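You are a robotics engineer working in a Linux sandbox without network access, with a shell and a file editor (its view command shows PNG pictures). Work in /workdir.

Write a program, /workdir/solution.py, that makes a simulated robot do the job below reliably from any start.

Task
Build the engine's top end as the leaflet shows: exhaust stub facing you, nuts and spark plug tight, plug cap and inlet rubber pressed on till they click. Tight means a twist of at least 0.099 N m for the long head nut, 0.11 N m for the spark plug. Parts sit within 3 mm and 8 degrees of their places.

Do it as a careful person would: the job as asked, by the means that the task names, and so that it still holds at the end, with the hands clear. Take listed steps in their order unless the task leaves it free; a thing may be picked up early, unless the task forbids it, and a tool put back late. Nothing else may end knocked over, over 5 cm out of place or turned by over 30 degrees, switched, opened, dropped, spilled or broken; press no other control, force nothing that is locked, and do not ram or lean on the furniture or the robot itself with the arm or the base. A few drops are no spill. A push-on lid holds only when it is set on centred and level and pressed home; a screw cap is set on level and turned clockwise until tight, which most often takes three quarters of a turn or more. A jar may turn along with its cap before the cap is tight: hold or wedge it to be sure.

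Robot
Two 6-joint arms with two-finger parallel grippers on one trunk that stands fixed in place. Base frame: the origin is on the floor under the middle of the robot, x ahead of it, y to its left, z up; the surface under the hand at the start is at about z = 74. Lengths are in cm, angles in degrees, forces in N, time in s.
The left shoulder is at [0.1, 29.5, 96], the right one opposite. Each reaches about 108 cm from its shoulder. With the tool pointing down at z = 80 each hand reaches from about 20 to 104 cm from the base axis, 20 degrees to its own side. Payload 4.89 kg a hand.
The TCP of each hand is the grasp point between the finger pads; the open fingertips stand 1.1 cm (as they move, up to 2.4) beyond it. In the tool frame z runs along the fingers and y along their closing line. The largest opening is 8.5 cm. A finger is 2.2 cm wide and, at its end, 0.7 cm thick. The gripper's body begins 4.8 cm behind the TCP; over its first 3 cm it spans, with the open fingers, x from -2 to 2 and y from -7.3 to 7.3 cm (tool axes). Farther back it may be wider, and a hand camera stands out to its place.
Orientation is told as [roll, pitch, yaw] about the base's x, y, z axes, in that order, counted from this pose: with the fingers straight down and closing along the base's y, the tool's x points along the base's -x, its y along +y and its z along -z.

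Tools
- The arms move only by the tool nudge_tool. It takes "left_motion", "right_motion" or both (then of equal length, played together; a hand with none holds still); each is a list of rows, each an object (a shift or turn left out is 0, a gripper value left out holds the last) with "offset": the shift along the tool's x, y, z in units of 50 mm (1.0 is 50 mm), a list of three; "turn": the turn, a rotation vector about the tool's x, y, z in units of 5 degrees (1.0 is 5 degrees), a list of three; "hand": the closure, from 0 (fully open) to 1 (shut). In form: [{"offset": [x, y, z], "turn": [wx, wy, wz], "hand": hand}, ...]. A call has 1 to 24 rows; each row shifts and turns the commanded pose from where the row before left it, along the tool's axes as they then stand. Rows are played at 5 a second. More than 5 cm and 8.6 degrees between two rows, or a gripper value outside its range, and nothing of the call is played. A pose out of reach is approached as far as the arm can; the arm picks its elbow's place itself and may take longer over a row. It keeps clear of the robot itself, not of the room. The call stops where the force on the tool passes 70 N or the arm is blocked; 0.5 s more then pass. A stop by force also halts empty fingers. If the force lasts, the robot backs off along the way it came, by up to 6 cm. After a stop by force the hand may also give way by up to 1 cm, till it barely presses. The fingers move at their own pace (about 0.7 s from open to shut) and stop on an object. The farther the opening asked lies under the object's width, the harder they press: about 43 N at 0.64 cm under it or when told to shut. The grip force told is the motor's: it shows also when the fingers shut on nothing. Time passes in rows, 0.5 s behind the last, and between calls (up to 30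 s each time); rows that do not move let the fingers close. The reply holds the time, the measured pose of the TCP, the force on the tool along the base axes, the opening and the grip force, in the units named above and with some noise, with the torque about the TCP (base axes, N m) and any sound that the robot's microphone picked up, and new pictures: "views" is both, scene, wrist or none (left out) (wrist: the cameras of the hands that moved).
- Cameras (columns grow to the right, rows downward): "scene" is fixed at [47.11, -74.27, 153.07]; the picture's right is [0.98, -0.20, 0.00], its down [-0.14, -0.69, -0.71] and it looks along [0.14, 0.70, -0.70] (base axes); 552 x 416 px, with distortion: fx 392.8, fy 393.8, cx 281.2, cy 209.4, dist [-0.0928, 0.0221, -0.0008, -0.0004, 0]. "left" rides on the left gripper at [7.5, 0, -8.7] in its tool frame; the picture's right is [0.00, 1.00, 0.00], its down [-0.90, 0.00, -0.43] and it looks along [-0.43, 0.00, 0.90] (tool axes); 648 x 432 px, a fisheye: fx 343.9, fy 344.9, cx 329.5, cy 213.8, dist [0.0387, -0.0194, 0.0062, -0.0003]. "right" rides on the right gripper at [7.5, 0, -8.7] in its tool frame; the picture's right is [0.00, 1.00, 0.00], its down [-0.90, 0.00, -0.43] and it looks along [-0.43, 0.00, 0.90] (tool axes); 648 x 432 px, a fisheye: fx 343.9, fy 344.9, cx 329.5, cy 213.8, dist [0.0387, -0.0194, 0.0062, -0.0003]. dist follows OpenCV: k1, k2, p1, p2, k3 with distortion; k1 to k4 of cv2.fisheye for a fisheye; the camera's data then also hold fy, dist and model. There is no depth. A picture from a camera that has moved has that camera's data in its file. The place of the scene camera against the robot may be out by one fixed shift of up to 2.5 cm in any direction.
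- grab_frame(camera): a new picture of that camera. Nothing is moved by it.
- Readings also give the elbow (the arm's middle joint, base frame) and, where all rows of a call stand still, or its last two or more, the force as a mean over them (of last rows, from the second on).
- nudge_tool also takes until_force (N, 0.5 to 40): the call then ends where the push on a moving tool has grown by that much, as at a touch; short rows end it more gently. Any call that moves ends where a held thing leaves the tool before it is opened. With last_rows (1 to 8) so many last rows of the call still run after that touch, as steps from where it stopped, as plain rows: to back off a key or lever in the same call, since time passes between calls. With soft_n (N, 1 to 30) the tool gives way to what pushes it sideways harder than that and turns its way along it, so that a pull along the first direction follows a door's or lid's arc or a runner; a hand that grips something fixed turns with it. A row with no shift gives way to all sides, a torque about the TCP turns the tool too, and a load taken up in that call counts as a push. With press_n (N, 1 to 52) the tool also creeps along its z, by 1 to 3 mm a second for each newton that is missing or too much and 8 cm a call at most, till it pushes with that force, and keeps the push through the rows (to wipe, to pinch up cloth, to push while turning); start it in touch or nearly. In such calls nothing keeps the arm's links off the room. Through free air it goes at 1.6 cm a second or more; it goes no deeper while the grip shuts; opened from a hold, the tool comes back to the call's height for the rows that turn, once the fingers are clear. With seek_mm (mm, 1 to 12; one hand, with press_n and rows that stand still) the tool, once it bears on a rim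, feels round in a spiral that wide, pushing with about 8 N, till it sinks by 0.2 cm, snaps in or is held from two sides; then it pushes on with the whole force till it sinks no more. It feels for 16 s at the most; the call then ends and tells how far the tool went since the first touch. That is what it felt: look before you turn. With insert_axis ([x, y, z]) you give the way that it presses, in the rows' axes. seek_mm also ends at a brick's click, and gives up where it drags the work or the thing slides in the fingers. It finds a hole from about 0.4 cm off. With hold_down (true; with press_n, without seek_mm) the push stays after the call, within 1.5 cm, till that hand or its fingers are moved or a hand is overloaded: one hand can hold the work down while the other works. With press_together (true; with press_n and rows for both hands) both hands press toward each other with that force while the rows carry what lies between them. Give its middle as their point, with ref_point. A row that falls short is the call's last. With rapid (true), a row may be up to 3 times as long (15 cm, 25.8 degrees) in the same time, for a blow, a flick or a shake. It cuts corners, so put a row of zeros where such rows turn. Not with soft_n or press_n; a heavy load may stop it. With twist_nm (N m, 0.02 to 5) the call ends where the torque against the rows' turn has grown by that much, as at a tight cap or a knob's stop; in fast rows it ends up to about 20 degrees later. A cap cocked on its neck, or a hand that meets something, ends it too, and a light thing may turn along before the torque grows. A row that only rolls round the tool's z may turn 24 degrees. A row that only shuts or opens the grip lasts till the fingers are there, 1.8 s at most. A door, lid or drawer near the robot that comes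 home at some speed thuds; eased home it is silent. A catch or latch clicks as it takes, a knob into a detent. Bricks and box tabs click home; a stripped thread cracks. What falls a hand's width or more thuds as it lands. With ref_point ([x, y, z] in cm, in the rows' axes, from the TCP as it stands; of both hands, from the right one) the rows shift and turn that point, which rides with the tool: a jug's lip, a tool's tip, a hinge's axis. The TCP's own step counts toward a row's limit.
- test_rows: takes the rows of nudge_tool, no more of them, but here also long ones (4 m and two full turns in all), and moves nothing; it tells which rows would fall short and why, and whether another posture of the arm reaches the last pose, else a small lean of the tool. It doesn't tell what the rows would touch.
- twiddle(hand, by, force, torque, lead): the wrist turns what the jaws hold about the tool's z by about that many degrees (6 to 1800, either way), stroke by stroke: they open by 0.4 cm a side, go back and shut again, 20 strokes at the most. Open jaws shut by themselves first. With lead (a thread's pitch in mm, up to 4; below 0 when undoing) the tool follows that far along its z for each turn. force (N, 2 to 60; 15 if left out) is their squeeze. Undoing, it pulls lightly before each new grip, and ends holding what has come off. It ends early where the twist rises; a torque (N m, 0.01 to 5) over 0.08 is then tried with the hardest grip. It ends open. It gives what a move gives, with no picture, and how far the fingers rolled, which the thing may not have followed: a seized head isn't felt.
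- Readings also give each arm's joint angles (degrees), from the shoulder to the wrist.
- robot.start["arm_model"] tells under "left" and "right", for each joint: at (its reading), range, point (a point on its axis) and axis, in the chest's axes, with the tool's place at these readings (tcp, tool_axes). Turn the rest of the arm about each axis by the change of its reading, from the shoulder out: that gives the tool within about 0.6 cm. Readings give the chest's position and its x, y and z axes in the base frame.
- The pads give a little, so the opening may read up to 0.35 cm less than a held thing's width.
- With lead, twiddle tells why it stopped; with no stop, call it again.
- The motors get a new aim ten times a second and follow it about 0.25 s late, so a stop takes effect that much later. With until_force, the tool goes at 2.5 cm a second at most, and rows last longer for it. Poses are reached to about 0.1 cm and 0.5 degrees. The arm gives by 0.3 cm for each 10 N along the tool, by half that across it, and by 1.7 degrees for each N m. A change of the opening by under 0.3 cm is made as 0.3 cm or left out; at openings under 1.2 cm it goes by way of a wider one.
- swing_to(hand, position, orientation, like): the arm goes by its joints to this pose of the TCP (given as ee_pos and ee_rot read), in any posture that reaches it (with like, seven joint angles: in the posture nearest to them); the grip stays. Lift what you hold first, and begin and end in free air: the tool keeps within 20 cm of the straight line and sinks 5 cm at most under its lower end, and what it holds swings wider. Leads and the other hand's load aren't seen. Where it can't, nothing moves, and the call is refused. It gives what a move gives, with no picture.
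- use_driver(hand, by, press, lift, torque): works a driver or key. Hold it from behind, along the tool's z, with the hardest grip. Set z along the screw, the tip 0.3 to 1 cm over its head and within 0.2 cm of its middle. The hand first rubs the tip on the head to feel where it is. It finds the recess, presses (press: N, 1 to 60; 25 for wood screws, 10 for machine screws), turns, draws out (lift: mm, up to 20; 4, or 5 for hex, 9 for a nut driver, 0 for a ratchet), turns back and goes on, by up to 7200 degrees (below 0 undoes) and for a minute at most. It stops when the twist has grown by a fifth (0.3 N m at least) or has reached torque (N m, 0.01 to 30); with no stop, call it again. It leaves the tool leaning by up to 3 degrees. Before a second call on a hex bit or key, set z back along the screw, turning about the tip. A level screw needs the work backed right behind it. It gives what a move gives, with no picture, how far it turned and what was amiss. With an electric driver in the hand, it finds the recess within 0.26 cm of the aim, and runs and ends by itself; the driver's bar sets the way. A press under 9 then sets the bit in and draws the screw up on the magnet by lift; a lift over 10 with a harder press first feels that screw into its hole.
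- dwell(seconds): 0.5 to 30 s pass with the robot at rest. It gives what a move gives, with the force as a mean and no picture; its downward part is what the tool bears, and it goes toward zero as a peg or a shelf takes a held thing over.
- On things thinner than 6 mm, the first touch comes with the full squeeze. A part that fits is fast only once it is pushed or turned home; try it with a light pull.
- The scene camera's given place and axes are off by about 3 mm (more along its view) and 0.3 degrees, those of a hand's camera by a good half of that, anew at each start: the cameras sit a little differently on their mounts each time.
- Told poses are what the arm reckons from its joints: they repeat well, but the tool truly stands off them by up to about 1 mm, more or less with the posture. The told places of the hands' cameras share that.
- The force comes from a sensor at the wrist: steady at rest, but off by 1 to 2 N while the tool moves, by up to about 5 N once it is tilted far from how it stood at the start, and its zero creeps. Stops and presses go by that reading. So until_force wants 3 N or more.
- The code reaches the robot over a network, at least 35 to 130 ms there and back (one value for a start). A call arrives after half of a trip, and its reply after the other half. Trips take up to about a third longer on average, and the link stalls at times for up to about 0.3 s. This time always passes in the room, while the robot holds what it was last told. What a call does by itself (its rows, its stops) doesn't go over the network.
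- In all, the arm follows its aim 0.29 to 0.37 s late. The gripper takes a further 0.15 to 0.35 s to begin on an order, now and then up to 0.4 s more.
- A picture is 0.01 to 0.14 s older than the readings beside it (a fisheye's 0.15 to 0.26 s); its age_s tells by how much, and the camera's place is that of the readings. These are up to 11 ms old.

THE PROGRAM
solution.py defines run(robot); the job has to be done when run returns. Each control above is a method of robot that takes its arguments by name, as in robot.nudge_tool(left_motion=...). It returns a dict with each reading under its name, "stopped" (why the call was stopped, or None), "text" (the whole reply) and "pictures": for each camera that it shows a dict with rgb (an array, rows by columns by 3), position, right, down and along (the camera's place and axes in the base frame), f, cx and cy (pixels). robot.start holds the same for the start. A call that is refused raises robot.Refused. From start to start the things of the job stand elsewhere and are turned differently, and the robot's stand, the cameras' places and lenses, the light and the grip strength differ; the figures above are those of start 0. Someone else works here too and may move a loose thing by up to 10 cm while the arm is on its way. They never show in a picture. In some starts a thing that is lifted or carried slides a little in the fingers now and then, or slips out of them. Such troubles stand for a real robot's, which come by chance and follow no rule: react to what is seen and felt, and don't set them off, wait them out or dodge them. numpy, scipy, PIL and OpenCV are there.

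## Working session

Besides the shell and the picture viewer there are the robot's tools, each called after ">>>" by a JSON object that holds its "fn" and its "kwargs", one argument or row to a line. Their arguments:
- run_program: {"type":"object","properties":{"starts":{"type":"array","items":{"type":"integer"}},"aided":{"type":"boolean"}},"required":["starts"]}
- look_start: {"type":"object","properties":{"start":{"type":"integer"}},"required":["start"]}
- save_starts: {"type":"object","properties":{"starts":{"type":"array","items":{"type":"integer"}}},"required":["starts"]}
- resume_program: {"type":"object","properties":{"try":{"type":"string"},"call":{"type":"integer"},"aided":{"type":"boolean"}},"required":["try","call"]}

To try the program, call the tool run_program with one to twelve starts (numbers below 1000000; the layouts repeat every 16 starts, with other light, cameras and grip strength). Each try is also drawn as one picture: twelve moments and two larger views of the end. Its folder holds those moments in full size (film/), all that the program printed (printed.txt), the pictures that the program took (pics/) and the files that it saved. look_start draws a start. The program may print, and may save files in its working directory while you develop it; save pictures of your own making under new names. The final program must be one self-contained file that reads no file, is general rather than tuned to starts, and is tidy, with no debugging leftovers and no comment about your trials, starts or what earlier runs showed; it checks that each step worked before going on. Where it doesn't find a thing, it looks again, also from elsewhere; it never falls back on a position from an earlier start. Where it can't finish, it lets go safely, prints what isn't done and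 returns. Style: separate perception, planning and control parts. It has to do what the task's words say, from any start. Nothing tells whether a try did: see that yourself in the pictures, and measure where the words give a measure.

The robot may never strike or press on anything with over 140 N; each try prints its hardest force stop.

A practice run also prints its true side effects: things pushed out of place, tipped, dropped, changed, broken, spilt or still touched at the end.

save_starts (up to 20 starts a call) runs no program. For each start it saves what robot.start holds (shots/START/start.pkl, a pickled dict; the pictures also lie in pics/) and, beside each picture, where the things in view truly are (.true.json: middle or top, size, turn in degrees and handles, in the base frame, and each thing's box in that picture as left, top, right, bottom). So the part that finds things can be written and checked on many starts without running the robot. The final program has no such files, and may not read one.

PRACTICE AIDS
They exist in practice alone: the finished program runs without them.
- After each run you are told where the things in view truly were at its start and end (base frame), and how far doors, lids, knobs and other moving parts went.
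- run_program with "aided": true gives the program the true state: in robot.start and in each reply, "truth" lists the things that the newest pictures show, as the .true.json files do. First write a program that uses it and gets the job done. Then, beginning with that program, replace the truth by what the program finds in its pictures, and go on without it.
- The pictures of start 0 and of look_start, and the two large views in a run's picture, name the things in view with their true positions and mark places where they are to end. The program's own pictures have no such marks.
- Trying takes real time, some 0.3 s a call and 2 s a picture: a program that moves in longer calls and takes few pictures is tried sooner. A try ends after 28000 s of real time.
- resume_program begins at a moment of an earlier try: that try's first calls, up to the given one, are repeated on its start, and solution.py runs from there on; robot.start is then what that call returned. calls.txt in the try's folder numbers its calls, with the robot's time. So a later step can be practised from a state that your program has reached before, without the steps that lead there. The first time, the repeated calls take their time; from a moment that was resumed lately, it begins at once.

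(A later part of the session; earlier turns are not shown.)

```bash
cd /workdir && ls -la . src dev && wc -l src/*.py dev/*.py && cat build.py
```

```text
.:
total 116
drwxr-xr-x  9 agent agent  4096 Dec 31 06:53 .
drwxr-xr-x 22 root  root   4096 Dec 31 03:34 ..
-rw-r--r--  1 agent agent    31 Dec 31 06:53 .gitignore
-rw-r--r--  1 agent agent   154 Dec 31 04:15 build.py
drwxr-xr-x  2 agent agent  4096 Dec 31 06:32 dev
-rw-r--r--  1 agent agent   437 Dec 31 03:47 mont.py
drwxr-xr-x  2 agent agent  4096 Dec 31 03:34 pics
-rwxr-xr-x  1 agent agent   127 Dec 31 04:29 pr.sh
drwxr-xr-x 28 agent agent  4096 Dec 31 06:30 runs
drwxr-xr-x 58 agent agent  4096 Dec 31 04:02 shots
-rw-r--r--  1 agent agent 58374 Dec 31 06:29 solution.py
drwxr-xr-x  2 agent agent  4096 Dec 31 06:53 src
drwxr-xr-x  3 agent agent  4096 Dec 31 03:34 start0
drwxr-xr-x  2 agent agent  4096 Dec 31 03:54 v

dev:
total 114988
drwxr-xr-x 2 agent agent      4096 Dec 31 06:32 .
drwxr-xr-x 9 agent agent      4096 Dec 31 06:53 ..
-rw-r--r-- 1 agent agent      3193 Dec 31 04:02 ba.py
-rw-r--r-- 1 agent agent      2366 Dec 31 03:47 base0.py
-rw-r--r-- 1 agent agent      2714 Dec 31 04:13 engines.pkl
-rw-r--r-- 1 agent agent      6969 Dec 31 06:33 lib.py
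-rw-r--r-- 1 agent agent      1549 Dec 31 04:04 m_eng.py
-rw-r--r-- 1 agent agent      2793 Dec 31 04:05 m_parts.py
-rw-r--r-- 1 agent agent      2041 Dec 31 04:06 m_parts2.py
-rw-r--r-- 1 agent agent      2360 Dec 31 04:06 m_parts3.py
-rw-r--r-- 1 agent agent      2525 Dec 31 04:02 pads.py
-rw-r--r-- 1 agent agent      1097 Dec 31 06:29 s1.py
-rw-r--r-- 1 agent agent 117652028 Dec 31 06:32 surveys.pkl
-rw-r--r-- 1 agent agent      4228 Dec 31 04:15 x1.py
-rw-r--r-- 1 agent agent       952 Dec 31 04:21 x2.py
-rw-r--r-- 1 agent agent      1353 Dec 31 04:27 x3.py
-rw-r--r-- 1 agent agent      1904 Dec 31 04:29 x4.py
-rw-r--r-- 1 agent agent      2190 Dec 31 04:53 x5.py
-rw-r--r-- 1 agent agent      1453 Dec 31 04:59 x6.py
-rw-r--r-- 1 agent agent      9865 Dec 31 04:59 xlib.py

src:
total 96
drwxr-xr-x 2 agent agent  4096 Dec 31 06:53 .
drwxr-xr-x 9 agent agent  4096 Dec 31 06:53 ..
-rw-r--r-- 1 agent agent  8946 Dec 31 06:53 a_geometry.py
-rw-r--r-- 1 agent agent 12387 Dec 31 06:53 b_shapes.py
-rw-r--r-- 1 agent agent 10451 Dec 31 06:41 c_fit.py
-rw-r--r-- 1 agent agent  9605 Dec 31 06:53 d_find.py
-rw-r--r-- 1 agent agent  9028 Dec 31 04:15 e_plan1.py
-rw-r--r-- 1 agent agent  1655 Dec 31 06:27 e_plan2_sight.py
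-rw-r--r-- 1 agent agent 11065 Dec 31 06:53 e_plan3_grasp.py
-rw-r--r-- 1 agent agent  5725 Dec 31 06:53 f_control.py
   235 src/a_geometry.py
   252 src/b_shapes.py
   194 src/c_fit.py
   175 src/d_find.py
   162 src/e_plan1.py
    30 src/e_plan2_sight.py
   222 src/e_plan3_grasp.py
   135 src/f_control.py
    54 dev/ba.py
    51 dev/base0.py
   117 dev/lib.py
    19 dev/m_eng.py
    27 dev/m_parts.py
    18 dev/m_parts2.py
    19 dev/m_parts3.py
    49 dev/pads.py
    19 dev/s1.py
    69 dev/x1.py
    17 dev/x2.py
    23 dev/x3.py
    32 dev/x4.py
    35 dev/x5.py
    22 dev/x6.py
   131 dev/xlib.py
  2107 total
import sys, glob
parts=sorted(glob.glob('/workdir/src/*.py'))+sys.argv[1:]
open('/workdir/solution.py','w').write(''.join(open(p).read() for p in parts))
```

```bash
cd /workdir && cat src/a_geometry.py src/b_shapes.py
```

```text
import functools
import itertools
import math
from dataclasses import dataclass, replace

import cv2
import numpy as np
from scipy import ndimage
from scipy.spatial.transform import Rotation

# ======================================================================================
# Geometry: poses are 4 x 4 matrices, lengths are in cm, angles in degrees
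# ======================================================================================

X, Y, Z = np.eye(3)


def unit(v):
    v = np.asarray(v, float)
    return v / np.maximum(np.linalg.norm(v, axis=-1, keepdims=True), 1e-12)


def pose(position=(0, 0, 0), axes=None):
    t = np.eye(4)
    t[:3, 3] = position
    if axes is not None:
        t[:3, :3] = axes
    return t


def shift(x=0.0, y=0.0, z=0.0):
    return pose((x, y, z))


def turn(axis, degrees):
    return pose(axes=Rotation.from_rotvec(unit(axis) * math.radians(degrees)).as_matrix())


def inverse(t):
    return pose(-t[:3, :3].T @ t[:3, 3], t[:3, :3].T)


def apply(t, points):
    return np.asarray(points, float) @ t[:3, :3].T + t[:3, 3]


def moved(t, offset):
    return pose(t[:3, 3] + offset, t[:3, :3])


def nearest_rotation(matrix):
    u, _, vt = np.linalg.svd(matrix)
    return u @ vt


def rotation_between(a, b):
    """Rotation vector (base axes, radians) that takes the axes of pose a to those of pose b."""
    return Rotation.from_matrix(b[:3, :3] @ a[:3, :3].T).as_rotvec()


def blend(a, b, share):
    """The pose that lies this share of the way from a to b."""
    spin = Rotation.from_rotvec(share * rotation_between(a, b)).as_matrix()
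    return pose(a[:3, 3] + share * (b[:3, 3] - a[:3, 3]), spin @ a[:3, :3])


def gap(a, b):
    """The distance and the angle between two poses."""
    return float(np.linalg.norm(b[:3, 3] - a[:3, 3])), math.degrees(np.linalg.norm(rotation_between(a, b)))


def angle_between(u, v):
    return math.degrees(math.acos(np.clip(unit(u) @ unit(v), -1, 1)))


def heading(direction):
    return math.degrees(math.atan2(direction[1], direction[0]))


def level(degrees):
    return np.array([math.cos(math.radians(degrees)), math.sin(math.radians(degrees)), 0.0])


def wrap(degrees, period=360.0):
    return (degrees + period / 2) % period - period / 2


def flat_distance(a, b):
    return math.hypot(a[0] - b[0], a[1] - b[1])


def upright(position, yaw=0.0):
    return pose(position) @ turn(Z, yaw)


def ramp(values, low, high):
    return np.clip((values - low) / (high - low), 0, 1)


def lattice(reach, step, heights=(0.0,)):
    """Offsets on a level square grid."""
    span = np.arange(-round(reach / step), round(reach / step) + 1) * step
    return np.array(list(itertools.product(span, span, heights)))


def circle(radius, x=0.0, y=0.0, corners=32, phase=0.0):
    a = np.radians(phase) + np.arange(corners) * 2 * np.pi / corners
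    return np.c_[x + radius * np.cos(a), y + radius * np.sin(a)]


def hexagon(across_flats):
    return circle(across_flats / math.sqrt(3), corners=6, phase=30)


def rectangle(x0, x1, y0, y1):
    return np.array([[x0, y0], [x1, y0], [x1, y1], [x0, y1]], float)


def rounded_square(side, radius):
    a = np.radians([q * 90 + k * 18 for q in range(4) for k in range(6)])
    middles = np.repeat([[1, 1], [-1, 1], [-1, -1], [1, -1]], 6, axis=0) * (side / 2 - radius)
    return middles + radius * np.c_[np.cos(a), np.sin(a)]


class Prism:
    """A convex outline drawn up from z0 to z1, narrowed to `taper` at the top and set at `place`.

    tone is +1 for a thing brighter than its background, -1 for a darker one, 0 if it may be either.
    edges names those worth looking for: t(op), b(ottom), s(ides).
    """

    def __init__(self, outline, z0, z1, taper=1.0, place=np.eye(4), tone=0, edges='tbs'):
        middle = outline.mean(0)
        low = np.c_[outline, np.full(len(outline), z0)]
        high = np.c_[middle + (outline - middle) * taper, np.full(len(outline), z1)]
        self.low, self.high = apply(place, low), apply(place, high)
        self.up = place[:3, 2]
        self.sides = unit(np.cross(np.roll(self.low, -1, 0) - self.low, self.high - self.low))
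        self.normals = np.vstack([self.sides, self.up, -self.up])
        self.offsets = np.sum(self.normals * np.vstack([self.low, self.high[:1], self.low[:1]]), 1)
        self.tone, self.edges = tone, edges
        corners = np.r_[self.low, self.high]
        self.wire = np.r_[corners, (corners + np.r_[np.roll(self.low, 1, 0), np.roll(self.high, 1, 0)]) / 2]

    def segments(self):
        """Each edge as (start, end, normal of one face, normal of the other, tone, always shown)."""
        for i, side in enumerate(self.sides):
            j = (i + 1) % len(self.sides)
            if 't' in self.edges:
                yield self.high[i], self.high[j], self.up, side, self.tone, False
            if 'b' in self.edges:
                yield self.low[i], self.low[j], -self.up, side, self.tone, False
            if 's' in self.edges:
                yield self.low[i], self.high[i], self.sides[i - 1], side, self.tone, False

    def distance(self, points):
        """A lower bound of the distance from the solid, negative inside."""
        return (points @ self.normals.T - self.offsets).max(-1)

    def hides(self, points, eye, grown=-0.02):
        start = points @ self.normals.T - self.offsets - grown
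        rate = (eye - points) @ self.normals.T
        crossing = -start / np.where(np.abs(rate) < 1e-9, 1e-9, rate)
        enter = np.where(rate < 0, crossing, 0).max(1)
        leave = np.where(rate >= 0, crossing, 1).min(1)
        return np.maximum(enter, 0) < np.minimum(leave, 1)


class Mark:
    """An outline on a flat face that looks up (or down): a hole or a patch. tone is that of its inside."""

    def __init__(self, outline, z, tone=-1, facing=1):
        self.points = np.c_[outline, np.full(len(outline), z)]
        self.tone, self.facing = tone, facing

    def segments(self):
        for a, b in zip(self.points, np.roll(self.points, -1, 0)):
            yield a, b, Z * self.facing, unit(np.cross(b - a, Z)), self.tone, True


class Line:
    """A single edge that shows from the side `facing`; tone is that of the side away from `outward`."""

    def __init__(self, start, end, facing, outward, tone):
        self.edge = np.array(start, float), np.array(end, float), facing, outward, tone, True

    def segments(self):
        yield self.edge


class Shape:
    """A rigid thing made of prisms and marks, with its edges sampled every `spacing`."""

    def __init__(self, pieces, spacing=0.25):
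        self.solids = [p for p in pieces if isinstance(p, Prism)]
        rows = []
        for a, b, first, second, tone, mark in (s for p in pieces for s in p.segments()):
            count = max(1, round(np.linalg.norm(b - a) / spacing))
            for k in range(count):
                rows.append(np.r_[a + (b - a) * (k + 0.5) / count, unit(b - a), first, second, tone, mark])
        self.rows = rows = np.array(rows).reshape(-1, 14)
        self.points, self.tangents, self.first, self.second = (rows[:, i:i + 3] for i in (0, 3, 6, 9))
        self.tones, self.marks = rows[:, 12], rows[:, 13] > 0
        self.creases = np.sum(self.first * self.second, 1) < 0.6
        self.corners = np.vstack([np.r_[s.low, s.high] for s in self.solids] or [self.points])
        self.box = self.corners.min(0), self.corners.max(0)

    def relief(self):
        """The same shape without the low slab that other things may lie on."""
        return Shape([solid for solid in self.solids if solid.high[:, 2].max() > 1.0], 5.0)

    def hides(self, points, eye, grown=-0.02):
        hidden = np.zeros(len(points), bool)
        for solid in self.solids:
            hidden |= solid.hides(points, eye, grown)
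        return hidden

    def distance(self, points, beyond=np.inf):
        """A lower bound of each point's distance from the shape, which is only rough past `beyond`."""
        distance = np.linalg.norm(np.maximum(np.maximum(self.box[0] - points, points - self.box[1]), 0), axis=-1)
        near = distance < beyond
        if near.any():
            distance[near] = np.min([s.distance(points[near]) for s in self.solids], 0)
        return distance

    def edges_seen_from(self, eye, creases=True):
        """Points, tangents, outward directions and tones of the edges that show from `eye`."""
        toward = eye - self.points
        first, second = np.sum(self.first * toward, 1) > 0, np.sum(self.second * toward, 1) > 0
        outline = (first != second) & ~self.marks
        shown = outline | (self.marks & first) | (creases & self.creases & first & second & ~self.marks)
        shown[shown] = ~self.hides(self.points[shown], eye)
        outward = np.where(self.marks[:, None], self.second, self.first + self.second)
        return self.points[shown], self.tangents[shown], unit(outward[shown]), (self.tones * (outline | self.marks))[shown]


# ======================================================================================
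# What the hand and the things of the job look like
# ======================================================================================

DOWN = pose(axes=np.diag([-1.0, 1.0, -1.0]))
CAMERA_MOUNT = pose((7.5, 0, -8.7)) @ turn(Y, -25.5) @ turn(Z, 90)
FULL_OPENING = 8.53


def fingertip(width):
    """How far the fingertips stand beyond the TCP at this opening."""
    return float(np.interp(width, [0, 1.7, 2.5, 3.4, 4.25, 5.4, 6.44, 7.5, 8.53],
                           [2.42, 2.44, 2.41, 2.35, 2.26, 2.08, 1.85, 1.53, 1.1]))


def open_pad_edges():
    """The sharp edges of the fully open fingers, against which a hand camera's seat is measured."""
    lines = []
    for s in (-1, 1):
        lines += [Line((1.1, s * 4.421, -2.5), (1.1, s * 4.421, 0.6), X, s * Y, -1),
                  Line((1.1, s * 4.935, -2.5), (1.1, s * 4.935, -0.4), X, s * Y, 1),
                  Line((1.1, s * 4.515, -2.584), (1.1, s * 4.815, -2.584), X, -Z, 1),
                  Line((-1.1, s * 4.275, -2.3), (-1.1, s * 4.275, 0.6), X, -s * Y, -1),
                  Line((-0.7, s * 4.265, 1.153), (0.7, s * 4.265, 1.153), X, Z, -1),
                  Line((1.0, s * 4.315, 0.964), (1.0, s * 4.515, 0.964), X, Z, -1)]
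    return Shape(lines, 0.05)


@functools.lru_cache(maxsize=None)
def hand_shape(width):
    """The fingers, their links and the gripper's body as the hand's own camera sees them."""
    tip, half = fingertip(width), width / 2
    pieces = [Prism(rectangle(-2.0, 2.0, -7.3, 7.3), -9.0, -5.6, edges='')]
    for s in (-1, 1):
        pieces += [Prism(rectangle(-1.1, 1.1, *sorted((s * half, s * (half + 0.75)))), tip - 3.75, tip, edges=''),
                   Prism(rectangle(-0.8, 0.8, *sorted((s * half, s * (half + 1.4)))), tip - 4.5, tip - 0.6, edges=''),
                   Prism(rectangle(-1.95, 1.95, *sorted((s * (half + 0.2), s * (half + 3.4)))), -8.0, tip - 3.7, edges='')]
    return Shape(pieces)


def hand_spheres(width):
    """Spheres (x, y, z, radius in the tool frame) that cover the fingers, the gripper and its camera."""
    tip, half = fingertip(width), width / 2
    finger = [(x, half + 0.38, tip - 0.38 - 0.7 * k, 0.38) for x in (-0.72, 0, 0.72) for k in range(5)]
    finger += [(x, half + y, tip, 0.0) for x in (-1.1, 1.1) for y in (0, 0.75)]
    finger += [(0, half + 0.7, tip - 1.4, 0.8), (0, half + 0.9, tip - 2.6, 0.95), (0, half + 1.4, tip - 4.0, 1.3),
               (0, half + 2.4, tip - 5.2, 1.3), (0, 5.7, -6.9, 1.4), (0, 5.6, -8.6, 1.4)]
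    finger += [(x, (half + 0.75) * k + 1.3 * (1 - k), (tip - 4.45) * k - 7.7 * (1 - k), 0.8)
               for x in (-1.2, 1.2) for k in (1, 0.7, 0.4)]
    finger += [(0, 1.3, -6.8, 2.0), (0, 3.6, -7.3, 2.0)]
    body = [(0, 0, -11.2, 4.1), (0, 0, -15, 4.5), (4.5, 0, -10.5, 2.0), (7.9, 0, -9.7, 2.4)]
    return np.array(finger + [(x, -y, z, r) for x, y, z, r in finger] + body, float)


STUDS = [(-2.9, 2.9), (2.9, -2.9), (2.9, 2.9), (-2.9, -2.9)]
DOWEL_STUDS = STUDS[:2]
STUD_TOP, DECK, PISTON_TOP = 23.67, 13.8, 18.65
SPIGOT, SPIGOT_TOP, SPIGOT_FOOT = (0.0, -9.82), 13.19, 12.0
PLATE_TOP, BOARD_TOP, RAIL_TOP = 0.78, 0.9, 1.7
PLATE = rectangle(-6.03, 6.03, -14.87, 7.85)
WASHER_SPOTS = (-8.25, -2.75, 2.75, 8.25)
LEAFLET_LEAN = 61.6


def engine_shape():
    """The crankcase on its plate; the origin is on the table under the piston."""
    def along_x(y, z):
        return shift(0, y, z) @ turn(Y, 90)
    pieces = [Prism(rounded_square(8.84, 1.0), DECK - 0.6, DECK, edges='t'),
              Prism(circle(1.96), DECK, PISTON_TOP, edges='ts'),
              Prism(circle(1.05, *SPIGOT), SPIGOT_FOOT, SPIGOT_TOP, edges='ts'), Mark(circle(0.86, *SPIGOT), SPIGOT_TOP),
              Prism(circle(2.05, *SPIGOT), SPIGOT_FOOT - 1.5, SPIGOT_FOOT, edges=''),
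              Prism(PLATE, 0, PLATE_TOP, edges='t'),
              Prism(rectangle(-4.1, 4.1, -4.1, 4.1), 8, DECK - 0.6, edges=''),
              Prism(circle(5.8), -4.0, 4.0, place=along_x(0, 7.13), edges='s'),
              Prism(circle(4.4), -4.95, 4.95, place=along_x(0, 7.13), edges='tb', tone=-1),
              Prism(circle(4.6), -3.4, 3.4, place=along_x(-8.67, 6.68))]
    for stud in STUDS:
        pieces += [Prism(circle(0.37, *stud, 16), DECK, STUD_TOP - 0.35, edges='s'),
                   Prism(circle(0.37, *stud, 16), STUD_TOP - 0.35, STUD_TOP, taper=0.81, edges='ts')]
    return Shape(pieces)


def board_shape():
    """The board with the washers' rail, on whose middle the origin lies."""
    pegs = [(7.0, y, 0.28) for y in WASHER_SPOTS] + [(-6.45, 2.9, 0.28), (-6.45, 8.4, 0.28), (14.55, 2.0, 0.45)]
    return Shape([Prism(rectangle(-10.5, 18.55, -12, 12), 0, BOARD_TOP, edges='t'),
                  Prism(rectangle(-0.39, 0.39, -10, 10), BOARD_TOP, RAIL_TOP, edges='t'),
                  Prism(rectangle(13.3, 15.8, 7.25, 9.75), BOARD_TOP, 2.5, edges='ts'), Mark(circle(0.71, 14.55, 8.5), 2.5)]
                 + [Prism(circle(r, x, y, 8), BOARD_TOP, RAIL_TOP, edges='') for x, y, r in pegs], 0.5)


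def rack_shape():
    return Shape([Prism(rectangle(-6, 6, -13.5, 13.5), 0, BOARD_TOP, edges='t')]
                 + [Prism(rectangle(x - 0.38, x + 0.38, -12.5, 12.5), BOARD_TOP, RAIL_TOP, edges='t') for x in (-1.6, 1.6)], 0.5)


def leaflet_shape():
    """The leaflet on its stand; the origin is the middle of its lower edge."""
    return Shape([Prism(rectangle(0, 30.6, -21.2, 21.2), -6, 0, place=turn(Y, -LEAFLET_LEAN), tone=1, edges='t')], 1.0)


def gasket_shape(side, bore, hole):
    return Shape([Prism(rounded_square(side, 1.0), 0, 0.2, tone=1, edges='t'), Mark(circle(bore), 0.2)]
                 + [Mark(circle(hole, *stud), 0.2) for stud in STUDS])


def barrel_shape():
    stub = shift(z=2.7) @ turn(Y, -90)
    return Shape([Prism(rounded_square(8.05, 1.05), 6.65, 6.8, tone=1, edges='t'), Mark(circle(2.0), 6.8),
                  Prism(rounded_square(9.6, 1.27), 0.2, 6.65, edges='t'),
                  Prism(circle(1.65), 6.7, 7.3, place=stub), Prism(circle(1.35), 4.8, 6.7, place=stub, edges='s')]
                 + [Mark(circle(0.58, *stud), 6.8) for stud in STUDS])


def head_shape():
    pieces = [Prism(rounded_square(9.6, 1.2), 0, 1.2), Prism(circle(1.4), 1.2, 2.56, edges='ts'), Mark(circle(0.71), 2.56)]
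    pieces += [Mark(circle(0.44, *stud), 1.2) for stud in STUDS]
    for s in (-1, 1):
        fins = [rectangle(-3.67, 3.67, s * 4.5 - 0.12, s * 4.5 + 0.12)]
        fins += [rectangle(*sorted((s * 2.0, s * 4.68)), y - 0.12, y + 0.12) for y in (-1.2, 0, 1.2)]
        pieces += [Prism(fin, 1.2, 2.54, edges='ts') for fin in fins]
    return Shape(pieces)


def tube_shape(outline, bore, height, tone, bore_tone):
    return Shape([Prism(outline, 0, height, tone=tone), Mark(circle(bore), height, bore_tone),
                  Mark(circle(bore), 0, bore_tone, facing=-1)], 0.1)


def washer_shape():
    return Shape([Prism(circle(0.89), 0, 0.2, edges='t'), Mark(circle(0.45), 0.2, 0)], 0.1)


def cap_shape():
    return Shape([Prism(circle(1.03), 0, 4.24, tone=1, edges='bs'), Mark(circle(0.63), 0, facing=-1),
                  Prism(circle(1.03), 4.24, 4.8, taper=0.54, tone=1, edges='ts')], 0.1)


def plug_shape():
    return Shape([Prism(circle(0.5), 0, 0.3, taper=1.32, edges='bs'), Prism(circle(0.66), 0.3, 1.2, edges='s'),
                  Prism(circle(0.95), 1.2, 1.65, edges='bs'), Prism(hexagon(2.1), 1.65, 2.6),
                  Prism(circle(0.57), 2.6, 5.2, tone=1, edges='ts'), Prism(circle(0.15, corners=12), 5.2, 5.9, edges='ts')], 0.1)


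def lying(length, radius):
    """The pose of a rod that lies along x, from the spot under its middle."""
    return shift(z=radius) @ turn(Y, 90) @ shift(z=-length / 2)


@dataclass(frozen=True, eq=False)
class Kind:
    """A sort of thing. Its origin is the middle of the end that goes on first, and z points up once it is fitted."""
    name: str
    shape: Shape
    cue: callable                     # how like it a colour (light, red, yellow) is, from 0 to 1
    patch: np.ndarray                 # the outline of that colour from above ...
    patch_height: float               # ... at this height
    yaws: range                       # the turns in which that outline is tried
    period: float = 360.0             # the thing looks the same when turned by this much
    height: float = 0.0               # given for the parts
    radius: float = 0.0               # given for the small parts, which may lie on their sides
    tint: tuple = (0.33, 0.34, 0.33)  # the colour channel in which its edges' tones hold


def blue(light, red, yellow):
    return ramp(-red - yellow, 0.25, 0.5)


def wooden(light, red, yellow):
    return ramp(np.maximum(yellow, -red), 0.05, 0.14) * ramp(light, -0.15, 0.05)


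def bright(light, red, yellow):
    return ramp(light, 0.1, 0.5) * ramp(-yellow, -0.12, 0.02)


def steely(light, red, yellow):
    return ramp(light - 2 * yellow, -0.2, 0.6)


def dark(light, red, yellow):
    return ramp(-light, 0.1, 0.8) * ramp(yellow, -0.28, -0.14)


def speck(light, red, yellow):
    dents = cv2.morphologyEx(light, cv2.MORPH_BLACKHAT, cv2.getStructuringElement(cv2.MORPH_ELLIPSE, (17, 17)))
    return ramp(cv2.dilate(dents, np.ones((3, 3))), 0.1, 0.7) * ramp(yellow, -0.32, -0.18)


def green(light, red, yellow):
    return ramp(0.7 * yellow - red, 0.2, 0.4)


def orange(light, red, yellow):
    return ramp(red, 0.14, 0.3) * ramp(yellow - red, -0.15, 0)


def brassy(light, red, yellow):
    return ramp(yellow - 1.5 * np.maximum(red - 0.12, 0), 0.24, 0.45)


def scarlet(light, red, yellow):
    return ramp(red, 0.45, 0.7)


ROUND, SQUARE, OBLONG, FACING = range(1), range(0, 90, 6), range(0, 180, 15), range(-20, 21, 4)
ENGINE = Kind('crankcase', engine_shape(), blue, PLATE, PLATE_TOP, FACING)
LEAFLET = Kind('leaflet', leaflet_shape(), bright, rectangle(0, 2, -21.2, 21.2), 0.3, FACING)
BOARD = Kind('washer board', board_shape(), wooden, rectangle(-10.5, 18.55, -12, 12), BOARD_TOP, range(0, 360, 4))
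RACK = Kind('gasket rack', rack_shape(), wooden, rectangle(-6, 6, -13.5, 13.5), BOARD_TOP, range(0, 180, 4), 180)
GREEN = Kind('green gasket', gasket_shape(8.8, 2.15, 0.635), green, rounded_square(8.8, 1), 0.2, SQUARE, 90, 0.2, 0, (-1, 1, 0))
COPPER = Kind('copper gasket', gasket_shape(8.0, 2.05, 0.446), orange, rounded_square(8, 1), 0.2, SQUARE, 90, 0.2, 0,
              (1, -0.7, -0.3))
BARREL = Kind('barrel', barrel_shape(), bright, rounded_square(8.05, 1), 6.8, SQUARE, 360, 6.8)
HEAD = Kind('head', head_shape(), bright, rounded_square(9.6, 1.2), 1.2, SQUARE, 180, 2.56)
WASHER = Kind('washer', washer_shape(), steely, circle(0.9), 0.2, ROUND, 1, 0.2)
RUBBER = Kind('inlet rubber', tube_shape(circle(1.8), 1.23, 3.0, -1, 0), dark, circle(1.8), 1.8, ROUND, 1, 3.0, 1.8)
DOWEL = Kind('dowel', tube_shape(circle(0.59), 0.425, 1.6, 0, 0), speck, circle(0.7), 0.7, ROUND, 1, 1.6, 0.59)
NUT = Kind('head nut', tube_shape(hexagon(1.3), 0.4, 2.8, 1, 0), brassy, rectangle(-1.4, 1.4, -0.7, 0.7), 0.7, OBLONG, 60,
           2.8, 0.65, (0.5, 0.5, -1))
PLUG = Kind('spark plug', plug_shape(), bright, rectangle(-1.7, 1.7, -0.6, 0.6), 1.1, OBLONG, 60, 5.9, 1.05)
CAP = Kind('plug cap', cap_shape(), scarlet, rectangle(-2.4, 2.4, -1, 1), 1.1, OBLONG, 1, 4.8, 1.03, (1, -0.5, -0.5))


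@dataclass(frozen=True, eq=False)
class Place:
    """Where a part belongs on the crankcase. The heights are those of the part's foot."""
    kind: Kind
    spot: tuple
    entry: float     # here it meets what guides it
    release: float   # here it is let go
    seat: float      # here it is home

    @property
    def home(self):
        return shift(*self.spot, self.seat)


MIDDLE = (0.0, 0.0)
LEAFLET_STEPS = [Place(RUBBER, SPIGOT, SPIGOT_TOP, SPIGOT_FOOT, SPIGOT_FOOT),
                 *(Place(DOWEL, stud, STUD_TOP, 14.7, 13.3) for stud in DOWEL_STUDS),
                 Place(GREEN, MIDDLE, STUD_TOP, PISTON_TOP + 0.45, DECK),
                 Place(BARREL, MIDDLE, STUD_TOP, 14.0, 14.0),
                 Place(COPPER, MIDDLE, STUD_TOP, 21.15, 20.8),
                 Place(HEAD, MIDDLE, STUD_TOP, 21.0, 21.0),
                 *(Place(WASHER, stud, STUD_TOP, 22.75, 22.2) for stud in STUDS),
                 *(Place(NUT, stud, STUD_TOP, 23.1, 22.4) for stud in STUDS),
                 Place(PLUG, MIDDLE, 23.56, 23.0, 22.36),
                 Place(CAP, MIDDLE, 28.26, 25.0, 25.0)]
```

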